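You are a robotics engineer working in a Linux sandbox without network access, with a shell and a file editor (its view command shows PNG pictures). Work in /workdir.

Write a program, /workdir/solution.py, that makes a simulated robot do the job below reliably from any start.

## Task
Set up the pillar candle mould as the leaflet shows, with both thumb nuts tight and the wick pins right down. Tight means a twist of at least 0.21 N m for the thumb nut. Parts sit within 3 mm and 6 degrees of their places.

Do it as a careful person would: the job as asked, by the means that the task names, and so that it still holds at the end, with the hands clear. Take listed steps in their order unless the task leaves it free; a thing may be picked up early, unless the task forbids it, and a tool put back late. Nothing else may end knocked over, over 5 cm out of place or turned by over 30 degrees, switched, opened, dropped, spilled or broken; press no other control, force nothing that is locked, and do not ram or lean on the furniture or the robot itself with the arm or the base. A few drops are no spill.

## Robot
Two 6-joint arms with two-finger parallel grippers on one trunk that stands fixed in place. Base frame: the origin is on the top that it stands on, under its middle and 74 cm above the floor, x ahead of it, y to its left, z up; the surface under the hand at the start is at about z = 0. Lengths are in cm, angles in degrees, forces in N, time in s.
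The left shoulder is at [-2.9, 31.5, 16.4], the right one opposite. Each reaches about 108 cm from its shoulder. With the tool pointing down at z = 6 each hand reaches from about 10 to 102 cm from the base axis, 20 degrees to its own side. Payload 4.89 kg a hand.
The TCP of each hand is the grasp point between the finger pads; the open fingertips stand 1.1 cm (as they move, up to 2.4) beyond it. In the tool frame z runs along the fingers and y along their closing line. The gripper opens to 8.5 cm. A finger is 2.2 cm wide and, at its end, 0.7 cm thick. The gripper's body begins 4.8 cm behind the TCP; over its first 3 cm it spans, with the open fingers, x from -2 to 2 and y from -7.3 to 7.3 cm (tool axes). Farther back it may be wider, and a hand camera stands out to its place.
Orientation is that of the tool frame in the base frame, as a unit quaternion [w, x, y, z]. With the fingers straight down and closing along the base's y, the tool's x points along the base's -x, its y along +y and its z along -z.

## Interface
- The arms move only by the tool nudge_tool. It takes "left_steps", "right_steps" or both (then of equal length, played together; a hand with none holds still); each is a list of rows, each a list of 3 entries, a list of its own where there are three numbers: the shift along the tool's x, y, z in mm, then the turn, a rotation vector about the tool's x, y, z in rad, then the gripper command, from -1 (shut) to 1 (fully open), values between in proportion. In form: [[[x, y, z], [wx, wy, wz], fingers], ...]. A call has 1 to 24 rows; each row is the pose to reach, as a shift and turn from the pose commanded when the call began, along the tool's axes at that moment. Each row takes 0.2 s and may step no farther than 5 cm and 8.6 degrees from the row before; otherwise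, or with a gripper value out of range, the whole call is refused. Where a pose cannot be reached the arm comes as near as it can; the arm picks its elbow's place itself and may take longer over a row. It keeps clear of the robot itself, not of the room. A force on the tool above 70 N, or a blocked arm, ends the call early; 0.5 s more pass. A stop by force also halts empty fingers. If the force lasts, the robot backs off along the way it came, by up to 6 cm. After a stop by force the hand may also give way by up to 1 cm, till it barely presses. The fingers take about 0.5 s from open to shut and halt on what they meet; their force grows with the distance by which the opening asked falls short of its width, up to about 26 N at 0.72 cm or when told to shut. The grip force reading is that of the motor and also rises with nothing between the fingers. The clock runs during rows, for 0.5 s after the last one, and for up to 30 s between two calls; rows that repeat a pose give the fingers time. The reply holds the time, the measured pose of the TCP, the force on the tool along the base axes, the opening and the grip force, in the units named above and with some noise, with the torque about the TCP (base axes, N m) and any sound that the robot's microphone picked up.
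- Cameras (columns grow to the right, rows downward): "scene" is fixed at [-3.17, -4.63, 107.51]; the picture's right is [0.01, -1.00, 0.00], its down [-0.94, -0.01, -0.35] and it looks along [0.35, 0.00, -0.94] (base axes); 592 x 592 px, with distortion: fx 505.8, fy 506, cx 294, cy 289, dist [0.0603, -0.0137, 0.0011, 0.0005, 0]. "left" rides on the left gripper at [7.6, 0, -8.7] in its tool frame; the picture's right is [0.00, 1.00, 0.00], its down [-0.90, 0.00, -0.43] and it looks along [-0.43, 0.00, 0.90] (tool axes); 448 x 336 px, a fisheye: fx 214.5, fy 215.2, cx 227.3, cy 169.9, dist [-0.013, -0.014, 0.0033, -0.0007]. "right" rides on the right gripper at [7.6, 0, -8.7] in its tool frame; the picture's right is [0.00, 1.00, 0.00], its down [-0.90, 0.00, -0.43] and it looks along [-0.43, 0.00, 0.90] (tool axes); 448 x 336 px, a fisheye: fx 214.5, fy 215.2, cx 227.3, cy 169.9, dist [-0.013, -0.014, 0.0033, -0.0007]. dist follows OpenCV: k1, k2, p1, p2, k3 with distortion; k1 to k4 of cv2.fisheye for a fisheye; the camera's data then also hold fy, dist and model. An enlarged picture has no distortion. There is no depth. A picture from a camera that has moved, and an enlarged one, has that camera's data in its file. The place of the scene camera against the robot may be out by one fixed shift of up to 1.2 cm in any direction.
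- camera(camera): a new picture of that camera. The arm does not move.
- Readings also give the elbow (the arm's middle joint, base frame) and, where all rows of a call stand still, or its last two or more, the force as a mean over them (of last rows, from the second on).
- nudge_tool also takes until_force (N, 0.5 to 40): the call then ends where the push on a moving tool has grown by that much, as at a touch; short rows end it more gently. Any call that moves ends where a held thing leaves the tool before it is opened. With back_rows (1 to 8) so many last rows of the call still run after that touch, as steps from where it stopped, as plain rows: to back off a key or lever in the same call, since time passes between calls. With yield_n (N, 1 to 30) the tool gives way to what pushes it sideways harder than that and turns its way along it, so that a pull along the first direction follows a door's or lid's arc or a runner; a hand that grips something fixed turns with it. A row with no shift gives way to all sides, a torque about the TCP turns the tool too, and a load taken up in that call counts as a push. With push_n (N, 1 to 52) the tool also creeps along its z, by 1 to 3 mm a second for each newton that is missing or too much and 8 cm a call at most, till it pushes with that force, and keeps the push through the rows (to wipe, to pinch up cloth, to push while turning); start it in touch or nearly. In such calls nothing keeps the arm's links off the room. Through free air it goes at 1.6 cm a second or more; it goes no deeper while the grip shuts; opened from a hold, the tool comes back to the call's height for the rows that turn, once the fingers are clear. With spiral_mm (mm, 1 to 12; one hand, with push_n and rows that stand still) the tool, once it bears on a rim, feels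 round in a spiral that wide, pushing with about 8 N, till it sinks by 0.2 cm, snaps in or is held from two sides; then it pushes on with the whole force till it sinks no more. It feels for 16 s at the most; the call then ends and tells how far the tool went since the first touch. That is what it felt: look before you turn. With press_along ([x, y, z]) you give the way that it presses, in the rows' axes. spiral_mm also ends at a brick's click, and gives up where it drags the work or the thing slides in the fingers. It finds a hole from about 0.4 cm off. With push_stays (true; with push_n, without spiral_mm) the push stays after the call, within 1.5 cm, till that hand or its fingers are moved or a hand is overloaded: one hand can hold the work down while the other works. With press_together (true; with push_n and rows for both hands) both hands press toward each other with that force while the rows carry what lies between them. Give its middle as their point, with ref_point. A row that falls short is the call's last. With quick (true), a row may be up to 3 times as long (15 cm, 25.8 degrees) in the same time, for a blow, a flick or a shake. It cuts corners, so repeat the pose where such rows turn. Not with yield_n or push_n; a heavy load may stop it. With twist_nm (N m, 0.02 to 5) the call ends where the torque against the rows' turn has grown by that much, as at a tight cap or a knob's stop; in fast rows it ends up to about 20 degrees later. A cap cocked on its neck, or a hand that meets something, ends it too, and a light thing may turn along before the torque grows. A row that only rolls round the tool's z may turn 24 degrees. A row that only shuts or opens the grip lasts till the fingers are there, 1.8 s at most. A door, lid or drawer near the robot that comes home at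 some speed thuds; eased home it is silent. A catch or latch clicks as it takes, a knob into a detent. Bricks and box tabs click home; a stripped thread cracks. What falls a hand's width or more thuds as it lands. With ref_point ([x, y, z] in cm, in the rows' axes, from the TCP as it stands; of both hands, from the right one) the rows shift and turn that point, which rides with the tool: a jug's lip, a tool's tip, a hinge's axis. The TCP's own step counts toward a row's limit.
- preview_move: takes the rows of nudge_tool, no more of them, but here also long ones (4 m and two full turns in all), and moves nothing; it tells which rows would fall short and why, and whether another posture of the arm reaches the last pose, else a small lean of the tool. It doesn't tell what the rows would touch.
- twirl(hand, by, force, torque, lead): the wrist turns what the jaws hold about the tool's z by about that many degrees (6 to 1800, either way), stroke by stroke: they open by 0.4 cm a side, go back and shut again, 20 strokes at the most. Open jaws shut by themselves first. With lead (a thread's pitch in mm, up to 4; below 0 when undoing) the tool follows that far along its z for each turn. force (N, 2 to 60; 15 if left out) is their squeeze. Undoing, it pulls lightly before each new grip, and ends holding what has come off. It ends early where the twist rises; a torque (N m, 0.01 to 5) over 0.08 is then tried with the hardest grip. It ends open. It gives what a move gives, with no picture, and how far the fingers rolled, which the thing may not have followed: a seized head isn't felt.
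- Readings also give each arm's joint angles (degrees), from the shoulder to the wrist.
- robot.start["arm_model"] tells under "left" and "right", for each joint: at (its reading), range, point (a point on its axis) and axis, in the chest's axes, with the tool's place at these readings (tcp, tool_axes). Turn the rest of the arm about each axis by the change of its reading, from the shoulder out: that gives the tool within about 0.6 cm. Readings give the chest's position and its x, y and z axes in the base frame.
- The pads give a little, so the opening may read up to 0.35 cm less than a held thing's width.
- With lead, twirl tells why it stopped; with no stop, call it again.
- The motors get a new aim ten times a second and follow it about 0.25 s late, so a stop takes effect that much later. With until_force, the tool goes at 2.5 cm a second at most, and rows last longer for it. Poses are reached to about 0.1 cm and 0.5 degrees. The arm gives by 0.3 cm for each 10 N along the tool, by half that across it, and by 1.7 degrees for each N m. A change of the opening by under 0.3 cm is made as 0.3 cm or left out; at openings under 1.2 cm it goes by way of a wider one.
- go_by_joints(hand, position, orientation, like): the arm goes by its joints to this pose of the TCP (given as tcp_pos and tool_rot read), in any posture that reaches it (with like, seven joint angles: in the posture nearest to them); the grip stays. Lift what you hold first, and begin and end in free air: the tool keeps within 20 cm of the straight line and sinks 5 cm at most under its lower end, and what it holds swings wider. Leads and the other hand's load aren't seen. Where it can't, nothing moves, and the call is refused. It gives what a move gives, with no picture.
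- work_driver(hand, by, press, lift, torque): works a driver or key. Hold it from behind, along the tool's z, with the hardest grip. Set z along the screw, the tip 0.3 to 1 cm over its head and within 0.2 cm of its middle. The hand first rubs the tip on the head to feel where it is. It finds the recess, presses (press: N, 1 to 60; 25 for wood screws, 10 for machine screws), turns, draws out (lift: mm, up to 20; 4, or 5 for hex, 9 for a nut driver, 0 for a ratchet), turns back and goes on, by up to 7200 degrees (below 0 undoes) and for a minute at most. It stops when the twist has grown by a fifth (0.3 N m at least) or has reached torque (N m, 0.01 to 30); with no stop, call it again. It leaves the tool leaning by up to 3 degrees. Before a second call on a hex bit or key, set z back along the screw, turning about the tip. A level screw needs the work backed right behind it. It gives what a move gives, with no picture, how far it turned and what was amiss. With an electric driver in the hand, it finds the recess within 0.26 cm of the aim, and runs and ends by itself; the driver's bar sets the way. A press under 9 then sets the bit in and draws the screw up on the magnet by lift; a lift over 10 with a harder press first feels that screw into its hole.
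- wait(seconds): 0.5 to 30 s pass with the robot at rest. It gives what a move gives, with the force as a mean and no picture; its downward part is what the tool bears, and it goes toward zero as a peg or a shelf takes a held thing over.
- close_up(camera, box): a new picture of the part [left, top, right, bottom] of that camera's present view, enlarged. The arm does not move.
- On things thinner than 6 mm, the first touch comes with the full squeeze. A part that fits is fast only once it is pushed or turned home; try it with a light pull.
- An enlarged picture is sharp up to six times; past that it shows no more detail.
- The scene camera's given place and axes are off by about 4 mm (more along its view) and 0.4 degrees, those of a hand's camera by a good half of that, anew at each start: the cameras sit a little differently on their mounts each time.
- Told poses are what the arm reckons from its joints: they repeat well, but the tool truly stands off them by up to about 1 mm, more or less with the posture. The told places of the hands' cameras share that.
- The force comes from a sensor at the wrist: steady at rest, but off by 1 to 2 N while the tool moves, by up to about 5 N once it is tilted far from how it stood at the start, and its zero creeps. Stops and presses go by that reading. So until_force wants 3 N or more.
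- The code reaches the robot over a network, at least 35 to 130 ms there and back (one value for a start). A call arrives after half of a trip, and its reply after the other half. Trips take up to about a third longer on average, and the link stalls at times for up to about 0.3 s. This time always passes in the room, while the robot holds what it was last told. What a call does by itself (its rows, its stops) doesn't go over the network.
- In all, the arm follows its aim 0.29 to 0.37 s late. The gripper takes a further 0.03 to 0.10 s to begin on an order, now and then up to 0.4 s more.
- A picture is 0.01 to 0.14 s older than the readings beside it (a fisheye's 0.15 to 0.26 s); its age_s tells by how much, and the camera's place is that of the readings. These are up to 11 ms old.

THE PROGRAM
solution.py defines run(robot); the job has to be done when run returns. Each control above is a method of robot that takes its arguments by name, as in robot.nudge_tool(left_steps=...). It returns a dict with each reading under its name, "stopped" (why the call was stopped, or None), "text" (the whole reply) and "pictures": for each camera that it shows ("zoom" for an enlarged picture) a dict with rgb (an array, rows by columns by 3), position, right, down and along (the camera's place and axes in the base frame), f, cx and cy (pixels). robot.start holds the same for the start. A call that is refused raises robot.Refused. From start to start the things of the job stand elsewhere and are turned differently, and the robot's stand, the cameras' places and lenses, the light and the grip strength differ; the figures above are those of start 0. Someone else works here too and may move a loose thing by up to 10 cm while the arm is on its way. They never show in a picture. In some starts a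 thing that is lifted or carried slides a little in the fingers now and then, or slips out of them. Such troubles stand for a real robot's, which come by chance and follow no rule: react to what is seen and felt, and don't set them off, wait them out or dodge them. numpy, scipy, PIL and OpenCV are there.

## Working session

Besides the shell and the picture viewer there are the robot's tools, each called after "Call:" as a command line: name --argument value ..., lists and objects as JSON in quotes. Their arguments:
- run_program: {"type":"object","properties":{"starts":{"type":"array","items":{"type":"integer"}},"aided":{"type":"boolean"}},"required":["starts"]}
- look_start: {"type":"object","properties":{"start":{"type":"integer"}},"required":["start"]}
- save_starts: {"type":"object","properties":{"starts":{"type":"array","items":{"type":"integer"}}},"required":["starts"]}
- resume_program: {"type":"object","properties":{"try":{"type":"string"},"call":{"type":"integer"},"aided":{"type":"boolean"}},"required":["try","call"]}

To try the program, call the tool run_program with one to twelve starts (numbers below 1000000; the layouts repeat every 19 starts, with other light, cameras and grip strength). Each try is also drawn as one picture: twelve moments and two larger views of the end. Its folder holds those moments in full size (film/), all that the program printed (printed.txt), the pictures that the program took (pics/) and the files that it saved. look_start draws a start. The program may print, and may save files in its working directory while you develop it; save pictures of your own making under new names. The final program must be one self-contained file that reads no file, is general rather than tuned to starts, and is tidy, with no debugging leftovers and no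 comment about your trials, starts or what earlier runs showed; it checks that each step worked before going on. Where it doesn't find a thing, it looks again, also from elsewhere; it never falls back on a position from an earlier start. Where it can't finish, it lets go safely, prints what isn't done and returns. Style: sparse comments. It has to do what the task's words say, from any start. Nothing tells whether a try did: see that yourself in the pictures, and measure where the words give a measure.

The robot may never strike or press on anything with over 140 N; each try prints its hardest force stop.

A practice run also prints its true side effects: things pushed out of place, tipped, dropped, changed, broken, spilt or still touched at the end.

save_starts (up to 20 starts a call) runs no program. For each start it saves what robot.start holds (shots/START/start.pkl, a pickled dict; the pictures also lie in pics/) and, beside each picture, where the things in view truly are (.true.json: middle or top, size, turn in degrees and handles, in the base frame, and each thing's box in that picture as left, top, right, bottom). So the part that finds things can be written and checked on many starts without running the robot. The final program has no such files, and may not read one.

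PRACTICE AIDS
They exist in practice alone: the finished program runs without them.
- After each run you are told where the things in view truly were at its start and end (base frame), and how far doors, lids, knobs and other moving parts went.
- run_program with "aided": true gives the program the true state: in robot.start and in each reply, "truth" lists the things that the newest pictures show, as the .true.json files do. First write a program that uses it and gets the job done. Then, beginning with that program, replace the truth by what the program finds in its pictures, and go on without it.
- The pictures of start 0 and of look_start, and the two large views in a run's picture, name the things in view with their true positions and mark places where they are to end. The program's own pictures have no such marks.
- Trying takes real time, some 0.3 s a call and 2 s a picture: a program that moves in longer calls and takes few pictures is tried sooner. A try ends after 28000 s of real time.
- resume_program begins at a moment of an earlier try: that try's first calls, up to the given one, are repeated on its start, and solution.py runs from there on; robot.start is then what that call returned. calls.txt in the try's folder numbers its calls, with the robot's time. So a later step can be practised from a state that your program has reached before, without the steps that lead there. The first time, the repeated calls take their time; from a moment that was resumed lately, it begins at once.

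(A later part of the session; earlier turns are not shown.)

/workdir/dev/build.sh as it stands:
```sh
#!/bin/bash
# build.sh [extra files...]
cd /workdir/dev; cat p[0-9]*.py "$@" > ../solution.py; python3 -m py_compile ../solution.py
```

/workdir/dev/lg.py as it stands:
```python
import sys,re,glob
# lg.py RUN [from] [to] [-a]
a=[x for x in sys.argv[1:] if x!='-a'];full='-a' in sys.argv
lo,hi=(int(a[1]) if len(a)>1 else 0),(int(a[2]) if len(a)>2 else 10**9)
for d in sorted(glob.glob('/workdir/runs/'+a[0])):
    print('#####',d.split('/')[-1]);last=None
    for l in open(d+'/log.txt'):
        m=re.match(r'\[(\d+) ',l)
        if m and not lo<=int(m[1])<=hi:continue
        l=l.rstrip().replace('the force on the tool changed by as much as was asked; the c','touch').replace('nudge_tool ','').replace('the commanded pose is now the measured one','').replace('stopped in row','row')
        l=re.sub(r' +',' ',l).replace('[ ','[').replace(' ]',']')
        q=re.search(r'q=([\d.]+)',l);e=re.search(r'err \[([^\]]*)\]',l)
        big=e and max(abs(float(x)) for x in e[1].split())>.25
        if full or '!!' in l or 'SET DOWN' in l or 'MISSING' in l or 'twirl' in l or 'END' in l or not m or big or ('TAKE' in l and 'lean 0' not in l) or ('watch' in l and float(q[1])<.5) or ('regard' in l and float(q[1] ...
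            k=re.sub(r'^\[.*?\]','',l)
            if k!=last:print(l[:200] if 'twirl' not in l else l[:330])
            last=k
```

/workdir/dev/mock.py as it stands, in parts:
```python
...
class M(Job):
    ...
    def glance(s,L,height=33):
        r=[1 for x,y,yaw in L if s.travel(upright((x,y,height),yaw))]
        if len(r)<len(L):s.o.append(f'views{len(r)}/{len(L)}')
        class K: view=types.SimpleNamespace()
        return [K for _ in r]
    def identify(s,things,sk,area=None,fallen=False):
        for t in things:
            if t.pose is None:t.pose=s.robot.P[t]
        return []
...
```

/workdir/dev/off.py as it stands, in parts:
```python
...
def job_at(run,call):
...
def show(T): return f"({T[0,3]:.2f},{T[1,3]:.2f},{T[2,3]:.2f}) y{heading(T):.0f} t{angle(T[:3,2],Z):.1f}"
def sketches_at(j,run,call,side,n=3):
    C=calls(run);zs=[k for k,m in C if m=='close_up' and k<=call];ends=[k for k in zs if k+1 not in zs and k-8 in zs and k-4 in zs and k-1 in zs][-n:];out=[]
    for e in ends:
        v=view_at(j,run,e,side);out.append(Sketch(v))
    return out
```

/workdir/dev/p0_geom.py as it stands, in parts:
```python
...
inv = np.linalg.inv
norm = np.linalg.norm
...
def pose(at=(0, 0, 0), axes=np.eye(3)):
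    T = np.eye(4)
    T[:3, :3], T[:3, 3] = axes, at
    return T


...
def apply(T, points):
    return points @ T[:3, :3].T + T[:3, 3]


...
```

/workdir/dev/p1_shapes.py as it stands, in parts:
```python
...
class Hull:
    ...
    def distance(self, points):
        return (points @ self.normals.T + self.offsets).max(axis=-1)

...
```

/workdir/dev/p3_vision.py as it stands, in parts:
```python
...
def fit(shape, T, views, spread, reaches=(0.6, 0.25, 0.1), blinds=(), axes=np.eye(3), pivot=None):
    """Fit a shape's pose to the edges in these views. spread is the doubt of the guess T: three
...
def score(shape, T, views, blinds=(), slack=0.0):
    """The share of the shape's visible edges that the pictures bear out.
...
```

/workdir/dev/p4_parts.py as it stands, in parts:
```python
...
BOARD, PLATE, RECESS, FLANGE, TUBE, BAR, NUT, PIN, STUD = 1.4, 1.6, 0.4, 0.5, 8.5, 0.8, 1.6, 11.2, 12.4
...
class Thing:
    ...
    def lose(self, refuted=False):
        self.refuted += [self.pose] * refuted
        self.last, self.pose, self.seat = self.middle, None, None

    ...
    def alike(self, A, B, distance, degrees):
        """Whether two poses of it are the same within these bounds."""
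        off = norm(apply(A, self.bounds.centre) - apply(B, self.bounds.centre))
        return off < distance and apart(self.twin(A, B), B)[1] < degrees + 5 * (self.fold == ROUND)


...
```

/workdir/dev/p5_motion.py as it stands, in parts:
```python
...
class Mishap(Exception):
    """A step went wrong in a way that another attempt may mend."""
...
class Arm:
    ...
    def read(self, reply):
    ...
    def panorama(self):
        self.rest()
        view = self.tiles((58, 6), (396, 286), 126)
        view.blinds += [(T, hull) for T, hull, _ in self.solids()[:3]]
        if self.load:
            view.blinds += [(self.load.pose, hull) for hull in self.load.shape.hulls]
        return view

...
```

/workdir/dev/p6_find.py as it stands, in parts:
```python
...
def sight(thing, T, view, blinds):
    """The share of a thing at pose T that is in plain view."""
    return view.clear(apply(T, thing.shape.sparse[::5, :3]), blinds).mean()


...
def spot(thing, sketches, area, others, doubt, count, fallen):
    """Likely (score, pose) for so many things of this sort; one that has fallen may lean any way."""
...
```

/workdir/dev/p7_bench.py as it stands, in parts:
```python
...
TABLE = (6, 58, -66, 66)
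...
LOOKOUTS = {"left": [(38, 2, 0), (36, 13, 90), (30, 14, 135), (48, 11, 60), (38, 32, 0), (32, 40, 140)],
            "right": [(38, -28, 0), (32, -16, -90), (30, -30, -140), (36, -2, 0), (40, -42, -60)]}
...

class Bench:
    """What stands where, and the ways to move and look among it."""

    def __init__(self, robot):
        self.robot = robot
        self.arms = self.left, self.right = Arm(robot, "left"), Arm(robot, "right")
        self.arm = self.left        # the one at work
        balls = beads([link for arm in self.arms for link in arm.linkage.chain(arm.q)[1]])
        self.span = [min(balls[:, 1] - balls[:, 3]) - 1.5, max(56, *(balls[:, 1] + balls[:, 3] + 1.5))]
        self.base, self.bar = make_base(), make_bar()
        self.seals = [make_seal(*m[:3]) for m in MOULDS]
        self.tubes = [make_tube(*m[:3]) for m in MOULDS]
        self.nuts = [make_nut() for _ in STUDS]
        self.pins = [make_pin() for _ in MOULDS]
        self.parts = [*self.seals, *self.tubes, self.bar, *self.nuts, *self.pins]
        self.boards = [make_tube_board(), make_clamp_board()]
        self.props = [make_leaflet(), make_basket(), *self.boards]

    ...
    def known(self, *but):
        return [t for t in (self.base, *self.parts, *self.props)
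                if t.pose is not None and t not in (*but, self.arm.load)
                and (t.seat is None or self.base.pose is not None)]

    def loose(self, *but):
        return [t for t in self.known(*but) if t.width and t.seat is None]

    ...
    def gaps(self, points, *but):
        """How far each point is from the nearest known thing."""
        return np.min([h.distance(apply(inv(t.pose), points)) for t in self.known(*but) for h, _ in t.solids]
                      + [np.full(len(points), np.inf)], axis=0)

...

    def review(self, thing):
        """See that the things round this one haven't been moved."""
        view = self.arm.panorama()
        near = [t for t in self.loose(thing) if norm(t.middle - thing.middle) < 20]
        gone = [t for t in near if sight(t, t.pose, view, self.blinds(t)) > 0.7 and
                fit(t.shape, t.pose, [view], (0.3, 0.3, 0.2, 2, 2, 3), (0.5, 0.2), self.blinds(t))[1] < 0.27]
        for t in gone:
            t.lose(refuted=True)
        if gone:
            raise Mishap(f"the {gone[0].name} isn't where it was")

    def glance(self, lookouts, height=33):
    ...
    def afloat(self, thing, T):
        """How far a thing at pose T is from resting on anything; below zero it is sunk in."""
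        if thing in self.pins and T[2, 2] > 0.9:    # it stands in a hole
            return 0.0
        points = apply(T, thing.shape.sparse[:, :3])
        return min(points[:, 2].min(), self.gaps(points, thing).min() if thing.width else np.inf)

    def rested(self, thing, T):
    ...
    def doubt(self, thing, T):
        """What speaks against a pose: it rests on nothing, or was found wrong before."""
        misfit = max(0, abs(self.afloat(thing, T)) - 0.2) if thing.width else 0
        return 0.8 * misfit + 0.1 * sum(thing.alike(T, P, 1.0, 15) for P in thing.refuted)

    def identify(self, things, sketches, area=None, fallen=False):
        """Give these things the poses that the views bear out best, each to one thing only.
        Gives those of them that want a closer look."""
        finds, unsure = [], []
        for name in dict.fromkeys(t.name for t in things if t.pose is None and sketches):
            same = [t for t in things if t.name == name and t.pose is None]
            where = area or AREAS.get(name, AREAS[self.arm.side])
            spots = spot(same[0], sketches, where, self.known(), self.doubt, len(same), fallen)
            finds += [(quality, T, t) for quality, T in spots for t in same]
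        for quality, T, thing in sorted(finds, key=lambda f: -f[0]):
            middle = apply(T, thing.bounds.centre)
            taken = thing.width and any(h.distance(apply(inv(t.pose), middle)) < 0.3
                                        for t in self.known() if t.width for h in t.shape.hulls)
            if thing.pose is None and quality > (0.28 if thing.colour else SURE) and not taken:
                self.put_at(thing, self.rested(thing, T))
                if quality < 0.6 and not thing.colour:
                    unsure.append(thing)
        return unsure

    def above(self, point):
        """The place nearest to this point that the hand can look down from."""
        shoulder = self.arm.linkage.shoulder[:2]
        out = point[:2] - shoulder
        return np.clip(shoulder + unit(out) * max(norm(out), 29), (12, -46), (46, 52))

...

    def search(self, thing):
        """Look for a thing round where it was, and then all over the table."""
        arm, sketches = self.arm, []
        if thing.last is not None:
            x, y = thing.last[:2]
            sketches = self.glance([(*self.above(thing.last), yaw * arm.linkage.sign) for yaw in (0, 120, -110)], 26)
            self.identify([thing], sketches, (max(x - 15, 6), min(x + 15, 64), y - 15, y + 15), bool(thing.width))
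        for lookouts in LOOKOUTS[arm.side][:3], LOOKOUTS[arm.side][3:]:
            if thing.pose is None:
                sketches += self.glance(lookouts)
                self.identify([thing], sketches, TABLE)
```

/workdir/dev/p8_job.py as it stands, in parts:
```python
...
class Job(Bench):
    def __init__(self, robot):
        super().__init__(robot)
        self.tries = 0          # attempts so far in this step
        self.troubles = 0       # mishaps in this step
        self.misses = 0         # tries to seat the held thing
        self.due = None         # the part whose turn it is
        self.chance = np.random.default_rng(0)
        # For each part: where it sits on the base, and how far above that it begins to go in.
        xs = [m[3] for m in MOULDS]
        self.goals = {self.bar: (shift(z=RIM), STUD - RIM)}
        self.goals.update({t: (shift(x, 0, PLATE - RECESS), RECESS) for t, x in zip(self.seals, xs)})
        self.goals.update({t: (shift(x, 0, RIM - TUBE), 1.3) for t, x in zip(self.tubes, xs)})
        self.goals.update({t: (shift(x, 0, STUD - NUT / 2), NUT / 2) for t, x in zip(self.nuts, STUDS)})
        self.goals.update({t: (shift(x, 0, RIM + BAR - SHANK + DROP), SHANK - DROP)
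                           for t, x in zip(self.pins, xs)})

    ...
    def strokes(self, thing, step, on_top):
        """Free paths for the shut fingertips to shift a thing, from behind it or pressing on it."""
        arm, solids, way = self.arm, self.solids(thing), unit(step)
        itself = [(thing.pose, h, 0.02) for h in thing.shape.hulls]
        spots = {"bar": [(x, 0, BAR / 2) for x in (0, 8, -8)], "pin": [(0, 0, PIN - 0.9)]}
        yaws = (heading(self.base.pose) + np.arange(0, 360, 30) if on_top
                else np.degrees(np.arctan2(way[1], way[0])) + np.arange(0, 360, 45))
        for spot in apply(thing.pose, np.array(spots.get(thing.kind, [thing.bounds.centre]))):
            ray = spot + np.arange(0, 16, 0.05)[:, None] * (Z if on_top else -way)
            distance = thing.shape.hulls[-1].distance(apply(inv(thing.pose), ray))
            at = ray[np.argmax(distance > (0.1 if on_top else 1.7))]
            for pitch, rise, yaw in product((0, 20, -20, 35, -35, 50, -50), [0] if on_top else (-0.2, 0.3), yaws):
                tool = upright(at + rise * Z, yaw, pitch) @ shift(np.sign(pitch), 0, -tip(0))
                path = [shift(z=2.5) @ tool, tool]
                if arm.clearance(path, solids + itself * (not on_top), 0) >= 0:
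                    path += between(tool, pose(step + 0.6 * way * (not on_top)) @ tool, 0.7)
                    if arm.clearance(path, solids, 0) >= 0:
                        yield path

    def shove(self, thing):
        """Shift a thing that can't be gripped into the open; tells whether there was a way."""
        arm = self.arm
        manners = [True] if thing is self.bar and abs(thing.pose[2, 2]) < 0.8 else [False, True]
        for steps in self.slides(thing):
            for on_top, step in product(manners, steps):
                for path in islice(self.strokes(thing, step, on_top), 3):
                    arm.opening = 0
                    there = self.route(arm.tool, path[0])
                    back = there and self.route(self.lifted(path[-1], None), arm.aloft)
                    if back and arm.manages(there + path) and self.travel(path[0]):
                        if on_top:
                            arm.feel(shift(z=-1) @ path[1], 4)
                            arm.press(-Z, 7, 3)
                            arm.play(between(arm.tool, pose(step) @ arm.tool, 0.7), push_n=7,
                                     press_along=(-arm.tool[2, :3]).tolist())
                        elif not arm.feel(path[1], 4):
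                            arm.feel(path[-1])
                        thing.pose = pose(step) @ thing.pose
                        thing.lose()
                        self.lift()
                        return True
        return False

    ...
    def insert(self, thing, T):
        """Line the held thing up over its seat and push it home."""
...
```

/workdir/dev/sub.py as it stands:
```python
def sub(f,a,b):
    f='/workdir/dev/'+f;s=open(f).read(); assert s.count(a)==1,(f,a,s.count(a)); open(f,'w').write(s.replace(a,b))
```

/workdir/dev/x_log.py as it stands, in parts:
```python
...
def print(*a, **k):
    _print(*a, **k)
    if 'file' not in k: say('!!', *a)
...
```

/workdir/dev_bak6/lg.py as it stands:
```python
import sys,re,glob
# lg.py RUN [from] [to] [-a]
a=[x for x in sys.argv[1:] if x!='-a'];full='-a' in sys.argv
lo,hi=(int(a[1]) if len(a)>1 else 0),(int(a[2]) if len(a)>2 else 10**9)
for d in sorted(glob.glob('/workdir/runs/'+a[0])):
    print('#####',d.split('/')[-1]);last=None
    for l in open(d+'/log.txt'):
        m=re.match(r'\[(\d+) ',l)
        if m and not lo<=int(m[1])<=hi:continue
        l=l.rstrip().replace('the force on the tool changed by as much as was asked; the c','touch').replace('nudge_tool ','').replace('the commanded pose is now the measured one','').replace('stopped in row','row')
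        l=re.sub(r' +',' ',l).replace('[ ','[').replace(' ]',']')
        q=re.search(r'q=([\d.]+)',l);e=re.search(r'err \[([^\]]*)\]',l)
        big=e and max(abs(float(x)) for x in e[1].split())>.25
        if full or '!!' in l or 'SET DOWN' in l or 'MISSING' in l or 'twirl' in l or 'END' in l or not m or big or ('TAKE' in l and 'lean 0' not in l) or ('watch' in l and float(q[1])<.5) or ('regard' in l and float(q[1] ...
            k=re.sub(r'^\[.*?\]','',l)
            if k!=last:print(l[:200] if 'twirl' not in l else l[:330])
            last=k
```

```bash
cd /workdir && cat runs/020_start115/printed.txt | uniq -c | head -30; python3 dev/lg.py '020_start115' 600 1700 | cut -c1-170 | grep -v "watch wick pin (23" | head -50; echo; cat runs/020_start128/printed.txt | uniq -c | head -30;  cat runs/020_start121/printed.txt | uniq -c | head -30
```

```text
      1 placing the round tube: the round tube is not in the hand
      1 placing the hexagonal tube: the hexagonal tube is not in the hand
      1 placing the hexagonal tube: the hexagonal tube isn't where it was
      2 placing the thumb nut: the thumb nut is not in the hand
      1 setting the square tube's wick pin: the wick pin is not in the hand
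      2 setting the square tube's wick pin: the wick pin is nowhere to be seen
      1 setting the square tube's wick pin: the wick pin isn't where it was
     19 setting the square tube's wick pin: the wick pin is nowhere to be seen
      1 Not done: setting the square tube's wick pin.
##### 020_start115
[619 538s] TAKE left hexagonal tube (30.14,13.55,2.30) y93 t90.0 lean 45
[646 563s] SET DOWN hexagonal tube
[724 625s] TAKE left square tube (30.66,45.54,2.20) y99 t90.0 lean 30
[883 768s] !! sound ['heard: thud']
[883 768s] !! FORCED DROP thumb nut (26.08,-16.02,17.00) y3 t0.3
[884 769s] !! placing the thumb nut: the thumb nut is not in the hand
[970 829s] TAKE right thumb nut (22.76,-27.53,1.40) y55 t0.0 lean 10
[997 852s] !! sound ['heard: thud']
[997 852s] !! FORCED DROP thumb nut (27.74,-15.83,16.95) y50 t0.9
[998 853s] !! placing the thumb nut: the thumb nut is not in the hand
[1147 966s] #127 watch wick pin (33.80,4.35,1.92) y40 t0.4 q=0.64 mv [0.34 0.4] err [-0.21 -0.09 0.42] tt0
[1162 980s] #130 watch wick pin (33.79,4.33,1.88) y40 t0.5 q=0.68 mv [0.5 0.41] err [-0.15 -0.1 0.38] tt0
[1210 1025s] #140 watch wick pin (28.78,-0.02,1.94) y40 t1.0 q=0.63 mv [0.36 1.07] err [-0.21 -0.06 0.44] tt1
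[1225 1040s] #143 watch wick pin (28.79,-0.02,1.90) y40 t1.1 q=0.62 mv [0.49 1.09] err [-0.19 -0.08 0.4] tt1
[1253 1065s] !! sound ['heard: thud']
[1253 1065s] !! FORCED DROP wick pin (23.86,-4.21,13.03) y50 t0.3
[1254 1067s] !! setting the square tube's wick pin: the wick pin is not in the hand
[1299 1093s] identify wick pin (28.89,6.12,0.94) y130 t91.2 q=0.20 err [-0.73 5.34 -6.27] tt0
[1309 1133s] !! SHOVE left wick pin True [33.17 9.74 0.83] [23.17 9.7 0.83]
[1346 1156s] identify wick pin MISSING
[1506 1255s] !! setting the square tube's wick pin: the wick pin is nowhere to be seen
[1532 1272s] identify wick pin MISSING

      1 placing the hexagonal seal: the hexagonal seal is not in the hand
      2 placing the round tube: the round tube is not in the hand
      1 placing the thumb nut: the thumb nut is not in the hand
      1 placing the thumb nut: the thumb nut isn't where it was
      1 placing the thumb nut: the thumb nut lies the other way up
      1 setting the round tube's wick pin: the wick pin is not in the hand
      1 setting the hexagonal tube's wick pin: the wick pin is not in the hand
      1 setting the hexagonal tube's wick pin: the wick pin isn't where it was
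     22 setting the hexagonal tube's wick pin: the hands can't get at the wick pin
      1 Not done: setting the hexagonal tube's wick pin, setting the square tube's wick pin.
      1 placing the round seal: the round seal is not in the hand
      1 placing the hexagonal seal: the hexagonal seal is not in the hand
     21 placing the hexagonal seal: the hexagonal seal is nowhere to be seen
      1 Not done: placing the hexagonal seal, placing the square seal, placing the round tube, placing the hexagonal tube, placing the square tube, placing the clamp bar, placing the thumb nut, setting the round tube's wick pin, setting the hexagonal tube's wick pin, setting the square tube's wick pin.
```

```bash
cd /workdir && for s in 114 116 118 120 124 126 130; do echo == $s; cat runs/020_start$s/printed.txt | uniq -c | cut -c7-120; done; ls runs/020_start114 | grep -v '^v\|^state'; python3 dev/lg.py '020_start128' 1150 1700 | cut -c1-170 | head -30
```

```text
== 114
1 placing the hexagonal seal: the hexagonal seal is not in the hand
1 placing the square seal: the square seal is not in the hand
1 placing the hexagonal tube: the hexagonal tube is not in the hand
1 placing the hexagonal tube: the hexagonal tube isn't where it was
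1 placing the square tube: the square tube is not in the hand
1 placing the thumb nut: the thumb nut is not in the hand
4 placing the thumb nut: the thumb nut isn't where it was
1 setting the round tube's wick pin: the wick pin is not in the hand
1 setting the square tube's wick pin: the wick pin is not in the hand
1 The mould is set up.
== 116
1 placing the round seal: the round tube isn't where it was
1 placing the hexagonal tube: the hexagonal tube didn't go in
1 placing the thumb nut: the thumb nut is not in the hand
1 setting the square tube's wick pin: the wick pin is not in the hand
1 The mould is set up.
== 118
1 placing the round seal: the round seal is not in the hand
1 placing the hexagonal tube: the hexagonal tube is not in the hand
1 placing the hexagonal tube: no room round the hexagonal tube
1 setting the square tube's wick pin: the wick pin is not in the hand
4 setting the square tube's wick pin: no room round the wick pin
1 The mould is set up.
== 120
1 placing the square seal: the square seal is not in the hand
1 placing the thumb nut: the thumb nut is not in the hand
1 setting the hexagonal tube's wick pin: the wick pin isn't where it was
1 setting the square tube's wick pin: the wick pin isn't where it was
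1 setting the square tube's wick pin: the wick pin is not in the hand
1 setting the square tube's wick pin: the wick pin is nowhere to be seen
1 The mould is set up.
== 124
1 placing the hexagonal seal: the hexagonal seal is not in the hand
1 placing the square tube: the square tube isn't where it was
1 placing the square tube: the square tube is not in the hand
1 placing the thumb nut: the thumb nut is not in the hand
2 setting the hexagonal tube's wick pin: the wick pin is not in the hand
1 setting the square tube's wick pin: the wick pin isn't where it was
1 setting the square tube's wick pin: the wick pin is not in the hand
1 The mould is set up.
== 126
1 placing the round tube: the round tube is not in the hand
1 placing the square tube: the square tube is not in the hand
1 placing the clamp bar: the clamp bar is not in the hand
1 placing the thumb nut: the thumb nut is not in the hand
1 setting the hexagonal tube's wick pin: the wick pin is not in the hand
1 setting the square tube's wick pin: the wick pin is not in the hand
1 The mould is set up.
== 130
1 placing the hexagonal tube: the hexagonal tube is not in the hand
2 placing the thumb nut: the thumb nut is not in the hand
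1 setting the hexagonal tube's wick pin: the wick pin is not in the hand
1 The mould is set up.
calls.txt
film
film.png
log.txt
pics
printed.txt
solution.py
##### 020_start128
[1177 1062s] TAKE right thumb nut (45.77,6.71,1.60) y140 t180.0 lean 135
[1202 1091s] SET DOWN thumb nut
[1218 1116s] #117 watch thumb nut (19.74,-7.10,12.02) y13 t2.3 q=0.16 mv [0.59 2.33] err [-4.97 -12.17 12.01] tt0
[1219 1116s] #118 watch thumb nut (19.81,-7.11,11.16) y13 t2.1 q=0.14 mv [0.44 2.16] err [-4.89 -12.19 11.16] tt0
[1364 1229s] !! FORCED DROP wick pin (30.41,-36.17,14.35) y-21 t0.5
[1365 1231s] !! setting the round tube's wick pin: the wick pin is not in the hand
[1410 1271s] #140 watch wick pin (30.32,-35.97,1.75) y-19 t0.1 q=0.48 mv [0.2 0.12] err [-0.08 0.14 0.15] tt2
[1457 1313s] #149 watch wick pin (37.46,-2.64,1.82) y33 t0.7 q=0.72 mv [0.28 0.66] err [-0.01 -0.03 0.32] tt0
[1474 1328s] #152 watch wick pin (37.45,-2.59,1.79) y33 t0.6 q=0.64 mv [0.3 0.6] err [-0.01 -0.02 0.29] tt0
[1502 1354s] !! sound ['heard: thud']
[1502 1354s] !! FORCED DROP wick pin (31.03,-4.07,14.63) y43 t0.1
[1503 1356s] !! setting the hexagonal tube's wick pin: the wick pin is not in the hand
[1510 1363s] #156 watch wick pin (31.02,-3.94,1.49) y13 t1.4 q=0.16 mv [0.18 1.42] err [-6.36 -1.1 -0.01] tt0
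[1511 1363s] #157 watch wick pin (31.03,-4.01,2.39) y13 t1.9 q=0.14 mv [0.19 1.93] err [-6.44 -1.14 0.88] tt0
[1548 1384s] identify wick pin (27.39,-3.84,11.31) y103 t90.0 q=0.38 err [-4.56 0.14 4.21] tt0
[1552 1397s] TAKE left wick pin (27.39,-3.84,11.31) y103 t90.0 lean 135
[1556 1406s] #159 watch wick pin (27.26,-3.94,11.12) y100 t91.1 q=0.21 mv [0.25 2.33] err [-4.65 -0.16 3.92] tt0
[1556 1406s] !! setting the hexagonal tube's wick pin: the wick pin isn't where it was
[1598 1449s] !! SHOVE left wick pin False [32.79 -8.8 1.68] None
[1598 1449s] !! SHOVE right wick pin False [32.79 -8.8 1.68] None
[1598 1449s] !! setting the hexagonal tube's wick pin: the hands can't get at the wick pin
[1604 1473s] #161 watch wick pin (31.06,-3.88,1.46) y13 t1.0 q=0.16 mv [0.23 0.97] err [-6.33 -1.09 -0.04] tt0
[1605 1473s] #162 watch wick pin (30.89,-4.11,2.71) y13 t2.0 q=0.14 mv [0.25 2.04] err [-6.55 -1.21 1.21] tt0
[1645 1505s] !! SHOVE right wick pin False [32.85 -8.87 1.8] None
[1645 1505s] !! SHOVE left wick pin False [32.85 -8.87 1.8] None
[1645 1505s] !! setting the hexagonal tube's wick pin: the hands can't get at the wick pin
[1651 1529s] #164 watch wick pin (31.00,-4.02,1.61) y13 t2.0 q=0.16 mv [0.12 2.04] err [-6.47 -1.13 0.1] tt0
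[1652 1529s] #165 watch wick pin (31.12,-4.03,2.47) y13 t2.7 q=0.14 mv [0.11 2.68] err [-6.22 -1.07 0.96] tt0
[1692 1562s] !! SHOVE left wick pin False [32.76 -8.81 1.8] None
```

```bash
cd /workdir && cat dev/mock.py; cat dev/mc.py
```

```text
from common import *
exec(open('/workdir/dev/x_aid.py').read().split('def note(')[0]+'def from_truth('+open('/workdir/dev/x_aid.py').read().split('def from_truth(')[1],S.__dict__)
def true_poses(i,job,rng=None):
    P={};th=[t for t in truth(i) if 'size' in t]
    names={'mould leaflet':'leaflet','laundry basket':'basket'}
    for t in th:
        name=names.get(t['name'],t['name'].replace(' mould tube',' tube'))
        for k in (job.base,*job.parts,*job.props):
            if k.name==name and k not in P:
                yaw=t['yaw']+(180 if k is job.base else 90 if k in job.props else 0);R=turn(Z,yaw);tl=t.get('tilt',0)
                P[k]=pose(t['centre'])@R@pose(-k.bounds.centre)
                if k in job.props or k is job.base:P[k][2,3]=0
                if tl>5:P[k]=(t,tl)
                break
    if job.boards[1] not in P: P[job.boards[1]]=pose(P[job.bar][:3,3]*[1,1,0]-[0,8,0])
    if job.boards[0] not in P:
        c=P[job.boards[1]][:3,3];P[job.boards[0]]=pose((c[0],c[1]+58,0))
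    for k,v in P.items():
        if isinstance(v,tuple):
            t,tl=v;c=np.array(t['centre'])
            if k.kind=='tube': R=turn(Z,np.random.default_rng(i+SEED).uniform(0,180) if SEED else t['yaw'])@turn(X,90)
            else:
                d=c[:2]-P[job.boards[0]][:2,3];d=np.array([np.sign(d[0]),0,0]) if abs(d[0])-14>abs(d[1])-12 else np.array([0,np.sign(d[1]),0])
                R=turn(np.cross(Z,d),tl)
            P[k]=pose(c)@R@pose(-k.bounds.centre)
    for k in job.props[:2]:
        if k not in P:P[k]=pose((57,0,0) if k.name=='leaflet' else (P[job.props[0]][0,3]+1.5,max(41.5,P[job.props[0]][1,3]+38),0))
    return P
class Robot:
    class Refused(Exception):pass
    def __init__(s,i):
        s.start=pickle.load(open(f'/workdir/shots/{i}/start.pkl','rb'));s.r={k:v for k,v in s.start.items()};s.t=0
    def nudge_tool(s,**k):
        j=s.job;a=j.arm;rows=k[a.side+'_steps'];last=np.eye(4)
        for d,w,g in rows:
            T=twist(np.r_[np.array(d)/10,w]);x=apart(last,T);assert x[0]<=5 and x[1]<=8.6,x;last=T
        T=a.tool@last;s.t+=.2*len(rows)+.5
        if 'until_force' in k and a.load and a.load.kind!='pin': T=shift(z=.4)@T
        if 'until_force' in k and a.opening==0 and not a.load: T=shift(z=.4)@T
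        q=a.linkage.joints(T)
        if q is None: print('   unreachable',T[:3,3]);q=a.q
        x=Rotation.from_matrix(T[:3,:3]).as_quat()
        s.r.update({a.side+'_tcp_pos':T[:3,3].tolist(),a.side+'_tool_rot':[x[3],*x[:3]],a.side+'_joint angles':np.insert(q,2,0),a.side+'_finger_gap':a.load.width if a.load else a.opening})
        if a.load:s.P[a.load]=T@a.grip
        return s.r
    def preview_move(s,**k):return {'text':''}
    def wait(s,**k):s.t+=.5;return s.r
    def twirl(s,**k):
        return dict(s.r,stopped='the twist torque asked')
class M(Job):
    def watch(s,t,*a,**k):
        return t.twin(s.robot.P[t],t.pose) if t.seat is None and t.fold<30 and not t.flips else t.pose,.8
    def review(s,t):pass
    def regard(s,*a):return True
    def confirm(s,t):pass
    def glance(s,L,height=33):
        r=[1 for x,y,yaw in L if s.travel(upright((x,y,height),yaw))]
        if len(r)<len(L):s.o.append(f'views{len(r)}/{len(L)}')
        class K: view=types.SimpleNamespace()
        return [K for _ in r]
    def identify(s,things,sk,area=None,fallen=False):
        for t in things:
            if t.pose is None:t.pose=s.robot.P[t]
        return []
    def calibrate(s):
        at=np.r_[s.base.pose[:2,3].clip((24,-12),(38,10)),24]
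        for yaw in (0,100,-100):s.reach(upright(at,yaw*s.arm.linkage.sign))
        s.arm.calibrated=True
    def take(s,t,T,g):
        s.o.append(f'{"" if s.arm is s.left else "R:"}{t.name[:2]}{t.kind[:2]}'+(f'/{lean(g):.0f}' if lean(g)>1 else ''));Job.take(s,t,T,g)
    def shove(s,t):
        r=Job.shove(s,t);s.o.append(f'drag{r}')
        if r:s.robot.P[t]=pose(t.last-apply(s.robot.P[t],t.bounds.centre))@s.robot.P[t]
        return r
    def set_down(s):
        t=s.arm.load;Job.set_down(s);m=t.last if t.pose is None else t.middle;s.o.append(f'>({m[0]:.0f},{m[1]:.0f})')
SEED=int(os.environ.get('SEED',0)) if (os:=__import__('os')) else 0
if __name__=='__main__':
  for i in map(int,sys.argv[1:]):
    r=Robot(i);j=r.job=M(r);r.P=true_poses(i,j);j.o=[];t0=time.time()
    for st in [*j.steps(),('end',j.finish)]:
        if not j.persist(*st):print('STUCK',st[0]);break
    print(i,f'cpu {time.time()-t0:.0f} t {r.t:.0f}',' '.join(j.o),flush=True)
from mock import *
# mc.py layout...: share of dropped poses near the base that no arm can take
rng=np.random.default_rng(1)
def staged(i,k):
    r=Robot(i);j=r.job=M(r);r.P=true_poses(i,j);j.o=[];j.use(j.left)
    for t,T in r.P.items(): t.pose=T
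    for a in j.arms: a.calibrated=True
    for t in j.parts[:k]:
        t.seat=j.goals[t][0] if t not in j.nuts or k<9 else shift(z=-.6)@j.goals[t][0];t.pose=j.base.pose@t.seat
    j.use(j.right);j.use(j.left);j.park()
    return j
def drop(j,t):
    while True:
        p=np.r_[rng.uniform(-18,18),rng.uniform(-9,9),0]
        tilt=rng.choice({'nut':[0,180,45,90],'seal':[0,180],'tube':[0,90,90],'pin':[87],'bar':[0,90]}[t.kind])
        T=j.base.pose@pose(p)@turn(Z,rng.uniform(0,360))@turn(X,tilt)@pose(-t.bounds.centre)
        on=abs(p[0])<13.4 and abs(p[1])<4.4
        T=t.resting(T,PLATE if on else 0);pts=apply(T,t.shape.rows[::3,:3])
        if all(h.distance(apply(inv(k.pose),pts)).min()>0.02 for k in j.known(t) for h,_ in k.solids): return T,p,tilt
if __name__=='__main__':
  for k in map(int,sys.argv[1].split(',')):
    n=nd=0;bad=[];t0=time.time()
    for i in map(int,sys.argv[3:]):
        j=staged(i,k);t=j.parts[k]
        for _ in range(int(sys.argv[2])):
            t.pose,p,tilt=drop(j,t);j.shoves=0;n+=1;ok=False;first=True
            for tries in range(4):
                for a in j.arms:
                    j.arm=a
                    if j.plan(t,True): ok=True;break
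                if ok:break
                nd+=first;first=False
                for a in j.arms:
                    j.arm=a;keep=t.pose,a.tool,a.q,a.gap,dict(j.robot.r);j.moved=None
                    t.lose=lambda:None
                    d=Job.shove(j,t);a.tool,a.q,a.gap=keep[1:4];j.robot.r=keep[4];a.opening=OPEN
                    if d:
                        q=apply(inv(j.base.pose),t.middle);t.pose=t.resting(t.pose,PLATE if abs(q[0])<13.4 and abs(q[1])<4.4 else 0);break
                else: break
            if not ok: bad.append(f'L{i}({p[0]:.1f},{p[1]:.1f})t{tilt}d{tries}')
    print(t.name,f'{len(bad)}/{nd}/{n} cpu {time.time()-t0:.0f}',*bad[:14],flush=True)
```

```bash
cd /workdir && cat runs/019*/log.txt runs/020*/log.txt | grep 'identify.*board' | grep -o 'identify [a-z]* board\|q=[0-9.]*\|MISSING' | paste - - | awk '{print $2,$4}' | sort | awk '{a[$1]=a[$1]" "substr($2,3)} END{for(k in a)print k,a[k]}'; python3 dev/lg.py '020_start120' 900 3000 | cut -c1-170 | head -30; grep -n 'board' runs/020_start120/log.txt | head
```

```text
tube  SSING 0.41 0.43 0.48 0.49 0.49 0.50 0.50 0.51 0.52 0.59 0.63 0.63 0.65 0.65 0.66 0.69 0.70 0.70 0.71 0.72 0.74 0.74 0.74 0.74 0.75 0.75 0.76 0.76 0.77 0.77 0.77 0.78 0.78 0.79 0.79 0.79 0.81 0.81 0.82
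clamp  0.76 0.76 0.77 0.77 0.78 0.78 0.78 0.78 0.78 0.78 0.79 0.79 0.79 0.79 0.80 0.80 0.81 0.81 0.82 0.82 0.82 0.82 0.82 0.82 0.82 0.82 0.83 0.83 0.83 0.83 0.84 0.84 0.84 0.84 0.84 0.84 0.85 0.85 0.86 0.86
##### 020_start120
[906 886s] #110 watch wick pin (30.96,-12.95,1.67) y-63 t0.1 q=0.42 mv [0.2 0.12] err [-0.04 0.16 0.07] tt2
[919 891s] #111 watch wick pin (31.00,-12.94,1.65) y-63 t0.1 q=0.42 mv [0.11 0.12] err [-0.01 0.17 0.05] tt2
[963 931s] #125 watch wick pin (34.39,16.61,1.91) y-23 t0.9 q=0.68 mv [0.4 0.87] err [-0.06 0.08 0.4] tt0
[987 966s] TAKE left wick pin (42.23,-20.99,1.62) y-129 t0.0 lean 10
[991 975s] #129 watch wick pin (42.24,-21.47,1.56) y-129 t0.0 q=0.09 mv [0.48 0.01] err [-0.36 -11.67 -0.04] tt2
[991 975s] !! setting the square tube's wick pin: the wick pin isn't where it was
[993 977s] identify wick pin MISSING
[1029 995s] identify wick pin (42.87,-9.88,1.12) y-1 t0.0 q=0.54 err [0.27 -0.08 -0.48] tt2
[1035 1008s] #132 watch wick pin (42.59,-9.67,1.68) y-41 t0.1 q=0.35 mv [0.37 0.13] err [-0.01 0.14 0.08] tt2
[1048 1012s] #133 watch wick pin (42.57,-9.68,1.67) y-41 t0.1 q=0.35 mv [0.13 0.1] err [-0.03 0.13 0.07] tt2
[1052 1018s] #134 watch wick pin (42.60,-9.68,1.63) y-41 t0.1 q=0.45 mv [0.09 0.05] err [-0. 0.13 0.03] tt2
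[1058 1028s] !! sound ['heard: thud']
[1058 1028s] !! FORCED DROP wick pin (40.86,15.10,13.89) y-23 t0.2
[1059 1029s] !! setting the square tube's wick pin: the wick pin is not in the hand
[1066 1036s] #135 watch wick pin (40.86,15.08,1.50) y167 t1.9 q=0.16 mv [0.03 1.86] err [-0.06 1.56 -1.41] tt7
[1067 1036s] #136 watch wick pin (40.94,15.13,2.17) y167 t3.8 q=0.15 mv [0.36 3.83] err [0.27 1.73 -0.74] tt7
[1104 1056s] identify wick pin MISSING
[1253 1166s] !! setting the square tube's wick pin: the wick pin is nowhere to be seen
[1259 1174s] #143 watch wick pin (40.86,15.12,1.76) y167 t2.6 q=0.11 mv [0.25 2.58] err [-0.21 1.61 -1.15] tt7
[1260 1174s] #144 watch wick pin (41.04,15.17,2.66) y167 t1.5 q=0.10 mv [0.25 1.53] err [-0.01 1.49 -0.24] tt7
[1297 1194s] identify wick pin (44.55,15.39,11.08) y-103 t88.9 q=0.38 err [-1.8 2.96 2.69] tt7
[1307 1229s] !! SHOVE left wick pin True [39.1 16.66 11.19] [41.84 23.1 11.19]
[1311 1234s] #146 watch wick pin (40.87,15.00,1.25) y167 t1.7 q=0.15 mv [0.27 1.65] err [0.05 1.54 -1.65] tt6
[1312 1234s] #147 watch wick pin (40.71,15.19,2.74) y167 t1.8 q=0.13 mv [0.3 1.82] err [-0.27 1.75 -0.17] tt6
[1349 1254s] identify wick pin (43.27,10.25,3.90) y-141 t25.0 q=0.50 err [1.08 -1.37 0.47] tt6
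[1354 1268s] #149 watch wick pin (43.23,10.63,4.18) y-46 t25.7 q=0.35 mv [0.48 1.63] err [0.89 -1.02 0.72] tt6
[1367 1272s] #150 watch wick pin (43.31,10.75,4.19) y-46 t25.7 q=0.36 mv [0.15 0.67] err [0.92 -0.93 0.73] tt6
[1371 1278s] #151 watch wick pin (43.39,10.74,4.02) y-46 t25.5 q=0.46 mv [0.19 0.45] err [0.97 -0.99 0.57] tt6
[1378 1287s] #152 regard wick pin (36.16,15.94,13.86) y-13 t25.4 q=0.53 gap 1.37 dg [-4.73 -0.17 0.82 -0.96 24.93 0.04] err [-0.78 0.19 0.21] tt20
3:[39 19s]   identify tube board (35.41,40.38,0.00) y0 t0.0 q=0.48 
7:[58 58s]   identify tube board (35.67,40.48,0.00) y0 t0.0 q=0.66 
19:[137 136s]   identify clamp board (33.63,-14.57,0.00) y7 t0.0 q=0.77 err [-0.07 -0.07 -0.05] tt0
20:[137 136s]   identify clamp board (33.63,-14.57,0.00) y7 t0.0 q=0.77 err [-0.07 -0.07 -0.05] tt0
```

```bash
cd /workdir && cp -r dev dev_bak9 && cat > /tmp/e1.py <<'EOF'
import sys; sys.path.insert(0,'/workdir/dev')
from sub import sub
sub('p7_bench.py','''        self.arm = self.left        # the one at work
''','''        self.arm = self.left        # the one at work
        self.troubles = 0           # mishaps in this step
''')
sub('p8_job.py','''        self.troubles = 0       # mishaps in this step
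''','')
sub('p7_bench.py','''    def review(self, thing):
        """See that the things round this one haven't been moved."""
        view = self.arm.panorama()
        near = [t for t in self.loose(thing) if norm(t.middle - thing.middle) < 20]
        gone = [t for t in near if sight(t, t.pose, view, self.blinds(t)) > 0.7 and
                fit(t.shape, t.pose, [view], (0.3, 0.3, 0.2, 2, 2, 3), (0.5, 0.2), self.blinds(t))[1] < 0.27]
        for t in gone:
            t.lose(refuted=True)
        if gone:
            raise Mishap(f"the {gone[0].name} isn't where it was")
''','''    def moved(self, point, views, *but):
        """The loose things round this point that the views don't show where they were."""
        gone = []
        for t in [t for t in self.loose(*but) if norm(t.middle - point) < 20]:
            blinds = self.blinds(t)
            plain = [view for view in views if sight(t, t.pose, view, blinds) > 0.7]
            if plain and fit(t.shape, t.pose, plain, (0.3, 0.3, 0.2, 2, 2, 3), (0.5, 0.2), blinds)[1] < 0.27:
                gone.append(t)
        return gone

    def review(self, thing):
        """See that the things round this one haven't been moved."""
        gone = self.moved(thing.middle, [self.arm.panorama()], thing)
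        for t in gone:
            t.lose(refuted=True)
        if gone:
            raise Mishap(f"the {gone[0].name} isn't where it was")
''')
sub('p7_bench.py','''        return min(points[:, 2].min(), self.gaps(points, thing).min() if thing.width else np.inf)
''','''        gap = self.gaps(points, thing).min() if thing.width else np.inf
        if gap < 0 and thing.colour:                # it may lie in a tube's mouth
            gap = min(0, self.gaps(points, thing, *self.tubes).min())
        return min(points[:, 2].min(), gap)
''')
sub('p7_bench.py','''        return 0.8 * misfit + 0.1 * sum(''','''        return 0.8 * misfit / max(1, self.troubles - 2) + 0.1 * sum(''')
sub('p7_bench.py','''    def search(self, thing):
        """Look for a thing round where it was, and then all over the table."""
        arm, sketches = self.arm, []
        if thing.last is not None:
            x, y = thing.last[:2]
            sketches = self.glance([(*self.above(thing.last), yaw * arm.linkage.sign) for yaw in (0, 120, -110)], 26)
            self.identify([thing], sketches, (max(x - 15, 6), min(x + 15, 64), y - 15, y + 15), bool(thing.width))
''','''    def audit(self, point, sketches):
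        """Bring the boards round this point up to date, and forget the parts that have been moved."""
        views = [s.view for s in sketches]
        for board in [t for t in self.known() if t in self.boards and norm(t.middle - point) < 25]:
            was = board.pose
            if score(board.shape, was, views, self.blinds(board), slack=1.5) < 0.3:
                board.lose()
                self.identify([board], sketches, around(board.last))
                if board.pose is None:
                    board.pose = was
                for t in self.loose() if not board.alike(board.pose, was, 1.5, 6) else ():
                    if board.bounds.distance(apply(inv(was), t.middle * [1, 1, 0] + 0.5 * Z)) < 0:
                        t.lose()
        for t in self.moved(point, views):
            t.lose()

    def search(self, thing):
        """Look for a thing round where it was, and then all over the table."""
        arm, sketches, last = self.arm, [], thing.last
        if last is not None:
            sketches = self.glance([(*self.above(last), yaw * arm.linkage.sign) for yaw in (0, 120, -110)], 26)
            self.audit(last, sketches)
            others = [t for t in self.parts if t is not thing and t.last is not None and norm(t.last - last) < 20]
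            self.identify([thing, *others], sketches, around(last), fallen=True)
''')
sub('p7_bench.py','''class Bench:
''','''def around(point):
    """The area in which to look first for what was at this point."""
    x, y = point[:2]
    return max(x - 15, 6), min(x + 15, 64), y - 15, y + 15


class Bench:
''')
sub('p7_bench.py','''self.known(), self.doubt, len(same), fallen)''','''self.known(), self.doubt, len(same),
                         fallen and bool(same[0].width))''')
sub('p8_job.py','''"pin": [(0, 0, PIN - 0.9)]}''','''"pin": [(0, 0, z) for z in (8, 5, 2, PIN - 0.9)]}''')
sub('p8_job.py','''            distance = thing.shape.hulls[-1].distance(apply(inv(thing.pose), ray))
''','''            distance = np.min([h.distance(apply(inv(thing.pose), ray)) for h in thing.shape.hulls], axis=0)
''')
sub('p8_job.py','''        manners = [True] if thing is self.bar and abs(thing.pose[2, 2]) < 0.8 else [False, True]
''','''        unsteady = thing is self.bar or thing in self.pins and self.troubles < 6
        manners = [True] if unsteady and abs(thing.pose[2, 2]) < 0.8 else [False, True]
''')
sub('mock.py','''    def review(s,t):pass
''','''    def review(s,t):pass
    def audit(s,*a):pass
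''')
EOF
python3 /tmp/e1.py && dev/build.sh && cat dev/common.py | head -40; grep -n "" runs/020_start120/log.txt | sed -n '/watch wick pin (42.24/,+6p' | cut -c1-160
```

```text
import types,pickle,sys,glob,json,time
S=types.ModuleType('S');exec(compile(''.join(open(f).read() for f in sorted(glob.glob('/workdir/dev/p[0-9]*.py'))),'/workdir/solution.py','exec'),S.__dict__)
globals().update({k:v for k,v in S.__dict__.items() if not k.startswith('__')})
from dbg import *
np.set_printoptions(precision=2,suppress=True,linewidth=170)
def panos(run):
    fs=sorted(glob.glob(f'/workdir/runs/{run}/pics/*zoom.png'))
    return [stitch([loadpic(f) for f in fs[i:i+6]]) for i in range(0,len(fs),6)]
def truth(i):
    th={}
    for c in ['scene','left','right']:
        for t in json.load(open(f'/workdir/shots/{i%19}/pics/000_{c}.true.json'))['things']: th[(t['name'],tuple(t['centre']))]=t
    return list(th.values())
225:[991 975s] #129 watch wick pin (42.24,-21.47,1.56) y-129 t0.0 q=0.09 mv [0.48 0.01] err [ -0.36 -11.67  -0.04] tt2
226:[991 975s] !! setting the square tube's wick pin: the wick pin isn't where it was
227:[993 977s]   identify wick pin MISSING
228:[993 977s] #130 identified cpu 0 []
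229:[1029 995s]   identify wick pin (42.87,-9.88,1.12) y-1 t0.0 q=0.54 err [ 0.27 -0.08 -0.48] tt2
230:[1029 995s] #131 identified cpu 3 []
231:[1030 995s] TAKE left wick pin (42.87,-9.88,1.12) y-41 t0.0 lean 0
```

```bash
cd /workdir && cat > /tmp/e2.py <<'EOF'
import sys; sys.path.insert(0,'/workdir/dev')
from sub import sub
s=open('/workdir/dev/p7_bench.py').read()
i=s.index('    def search(self, thing):')
s=s[:i]+'''    def search(self, thing):
        """Look for a thing round where it was, and then all over the table."""
        arm, sketches, last = self.arm, [], thing.last
        rounds = [(LOOKOUTS[arm.side][:3], 33, TABLE), (LOOKOUTS[arm.side][3:], 33, TABLE)]
        if last is not None:
            near = [(*self.above(last), yaw * arm.linkage.sign) for yaw in (0, 120, -110)]
            rounds.insert(0, (near, 26, around(last)))
        for lookouts, height, area in rounds:
            if thing.pose is None:
                sketches += self.glance(lookouts, height)
                if last is not None:
                    self.audit(last, sketches)
                missing = [t for t in self.parts if t is not thing and t.last is not None]
                self.identify([thing, *missing], sketches, area, fallen=area is not TABLE)
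'''
open('/workdir/dev/p7_bench.py','w').write(s)
EOF
python3 /tmp/e2.py; cd dev; cat > t_audit.py <<'EOF'
from off import *
def go(run,call,side,idx,last,n=3,fallen=True,tr=1):
    j=job_at(run,call);t=j.parts[idx];t.pose=None;t.last=np.array(last);j.troubles=tr
    sk=sketches_at(j,run,call,side,n);j.arm.load=None
    t0=time.time();b=[x.pose for x in j.boards]
    j.audit(t.last,sk);print('audit',f'{time.time()-t0:.0f}s',[show(x.pose) for x in j.boards],[show(x) for x in b],'lost',[x.name for x in j.parts if x.pose is None])
    j.identify([t,*[x for x in j.parts if x is not t and x.last is not None]],sk,around(t.last),fallen)
    print(f'{time.time()-t0:.0f}s',[(x.name,None if x.pose is None else show(x.pose)) for x in j.parts if x.last is not None])
go('020_start120',1029,'left',11,(42.2,-21,7))
EOF
timeout 300 python3 -u t_audit.py; python3 lg.py '020_start121' 0 900 | cut -c1-150 | tail -22
```

```text
audit 4s ['(35.67,40.48,0.00) y0 t0.0', '(32.96,-4.90,0.00) y16 t0.0'] ['(35.67,40.48,0.00) y0 t0.0', '(33.63,-14.57,0.00) y7 t0.0'] lost ['wick pin']
9s [('wick pin', '(42.96,-10.21,3.85) y-133 t9.5')]
[223 229s] TAKE left round seal (26.46,16.49,2.54) y122 t151.0 lean 150
[247 256s] SET DOWN round seal
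[263 273s] TAKE left round seal (42.08,50.00,1.71) y-40 t179.8 lean 120
[285 296s] #15 watch round seal (42.17,49.82,1.58) y-40 t180.0 q=0.82 mv [0.2 0.] err [0.27 -0.18 -0.2] tt180
[288 300s] SET DOWN round seal
[290 301s] #16 regard round seal (42.19,49.82,3.04) y-39 t179.2 q=0.78 gap 4.52 dg [0.04 0.03 0.05 0.31 -0.28 -0.54] err [0.18 -0.27 -0.14] tt179
[339 346s] TAKE left round seal (43.95,11.45,1.76) y-150 t180.0 lean 135
[363 373s] SET DOWN round seal
[415 416s] TAKE left round seal (42.04,47.76,1.76) y-41 t180.0 lean 120
[440 448s] SET DOWN round seal
[442 449s] #28 regard round seal (42.26,47.49,2.95) y-41 t179.8 q=0.80 gap 4.56 dg [0.15 0. 0.1 -0.2 0.13 0.34] err [0.26 -0.21 -0.23] tt180
[448 466s] #29 regard round seal (37.75,48.65,6.79) y-60 t58.7 q=0.76 gap 4.56 dg [-0.14 0.09 0.1 0.05 -1.63 -0.12] err [0.22 -0.31 0.05] tt60
[492 498s] TAKE left round seal (40.17,44.73,1.82) y-111 t180.0 lean 150
[517 526s] SET DOWN round seal
[539 572s] TAKE right round seal (22.02,-10.02,1.67) y-120 t179.9 lean 120
[563 592s] SET DOWN round seal
[565 593s] #40 regard round seal (22.07,-10.25,2.99) y-120 t179.7 q=0.83 gap 4.52 dg [0.14 -0.05 0.18 -0.12 0.11 0.21] err [-0.03 -0.15 -0.29] tt180
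[694 705s] !! FORCED DROP hexagonal seal (25.60,-0.13,7.01) y-30 t0.1
[695 706s] !! placing the hexagonal seal: the hexagonal seal is not in the hand
[744 756s] !! SHOVE left hexagonal seal True [29.02 5.68 2.11] [41.13 0.97 2.11]
[790 804s] !! SHOVE left hexagonal seal True [29.99 5.34 2.11] [41.44 1.74 2.11]
[827 826s] identify hexagonal seal MISSING
```

```bash
cd /workdir/dev; cat > t_audit.py <<'EOF'
from off import *
def go(run,call,side,idx,last,n=3,fallen=True,tr=1):
    j=job_at(run,call);t=j.parts[idx];t.pose=None;t.last=np.array(last);j.troubles=tr
    sk=sketches_at(j,run,call,side,n);j.arm.load=None
    t0=time.time();b=[x.pose for x in j.boards]
    j.audit(t.last,sk);print('audit',f'{time.time()-t0:.0f}s',[show(x.pose) for x in j.boards],[show(x) for x in b],'lost',[x.name for x in j.parts if x.pose is None])
    f=spot(t,sk,around(t.last),j.known(),j.doubt,1,fallen)
    for q,T in sorted(f,key=lambda f:-f[0])[:6]: print(f'{q:.2f}',show(T),f'{j.afloat(t,T):.2f}')
go('020_start120',1029,'left',11,(42.2,-21,7))
go('020_start121',827,'left',1,(41.44,1.74,2.11))
EOF
timeout 300 python3 -u t_audit.py; grep -n "" ../runs/020_start121/log.txt | sed -n '/FORCED DROP hexagonal/,+14p' | cut -c1-190
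```

```text
audit 4s ['(35.67,40.48,0.00) y0 t0.0', '(32.96,-4.90,0.00) y16 t0.0'] ['(35.67,40.48,0.00) y0 t0.0', '(33.63,-14.57,0.00) y7 t0.0'] lost ['wick pin']
0.47 (42.96,-10.21,3.85) y-133 t9.5 0.00
0.47 (42.96,-10.22,3.84) y-133 t9.5 0.00
0.46 (44.08,-11.18,0.66) y-133 t7.7 0.00
0.45 (42.88,-9.89,1.11) y0 t0.0 0.00
0.44 (43.07,-10.06,0.68) y0 t0.0 0.00
0.44 (43.51,-10.62,1.51) y-132 t6.2 0.00
audit 0s ['(30.89,30.42,0.00) y0 t0.0', '(30.81,-27.49,0.00) y0 t0.0'] ['(30.89,30.42,0.00) y0 t0.0', '(30.81,-27.49,0.00) y0 t0.0'] lost ['hexagonal seal']
0.73 (33.14,6.04,1.86) y44 t180.0 0.00
0.73 (33.14,6.04,1.86) y44 t180.0 0.00
0.73 (33.14,6.04,1.86) y44 t180.0 0.00
0.34 (33.10,6.15,1.30) y-16 t25.4 0.00
0.33 (33.08,6.18,1.35) y40 t28.5 0.00
0.33 (33.12,6.17,1.24) y39 t25.9 0.00
108:[694 705s] !! FORCED DROP hexagonal seal (25.60,-0.13,7.01) y-30 t0.1
109:[695 706s] !! placing the hexagonal seal: the hexagonal seal is not in the hand
110:[735 730s]   identify hexagonal seal (28.60,4.99,2.48) y113 t114.7 q=0.67 err [ 0.02 -0.02  0.01] tt115
111:[735 730s] #54 identified cpu 7 []
112:[743 755s]     nudge_tool {'until_force': 6.0} -> stopped in row 7 (left hand): the force on the tool changed by as much as was asked; the c |   [26.16, 6.79, 4.37] [0.4, 1.0, 0.7] 0.0
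113:[744 756s] !! SHOVE left hexagonal seal True [29.02  5.68  2.11] [41.13  0.97  2.11]
114:[781 778s]   identify hexagonal seal (29.62,4.62,2.46) y153 t113.4 q=0.57 err [0.09 0.04 0.01] tt114
115:[781 778s] #55 identified cpu 8 []
116:[789 803s]     nudge_tool {'until_force': 6.0} -> stopped in row 11 (left hand): the force on the tool changed by as much as was asked; the  |   [28.11, 5.97, 4.37] [0.0, 0.7, 1.2] 0.0
117:[790 804s] !! SHOVE left hexagonal seal True [29.99  5.34  2.11] [41.44  1.74  2.11]
118:[827 826s]   identify hexagonal seal MISSING
119:[827 826s] #56 identified cpu 8 []
120:[863 851s]   identify hexagonal seal MISSING
121:[863 851s] #57 identified cpu 4 []
122:[899 873s]   identify hexagonal seal MISSING
```

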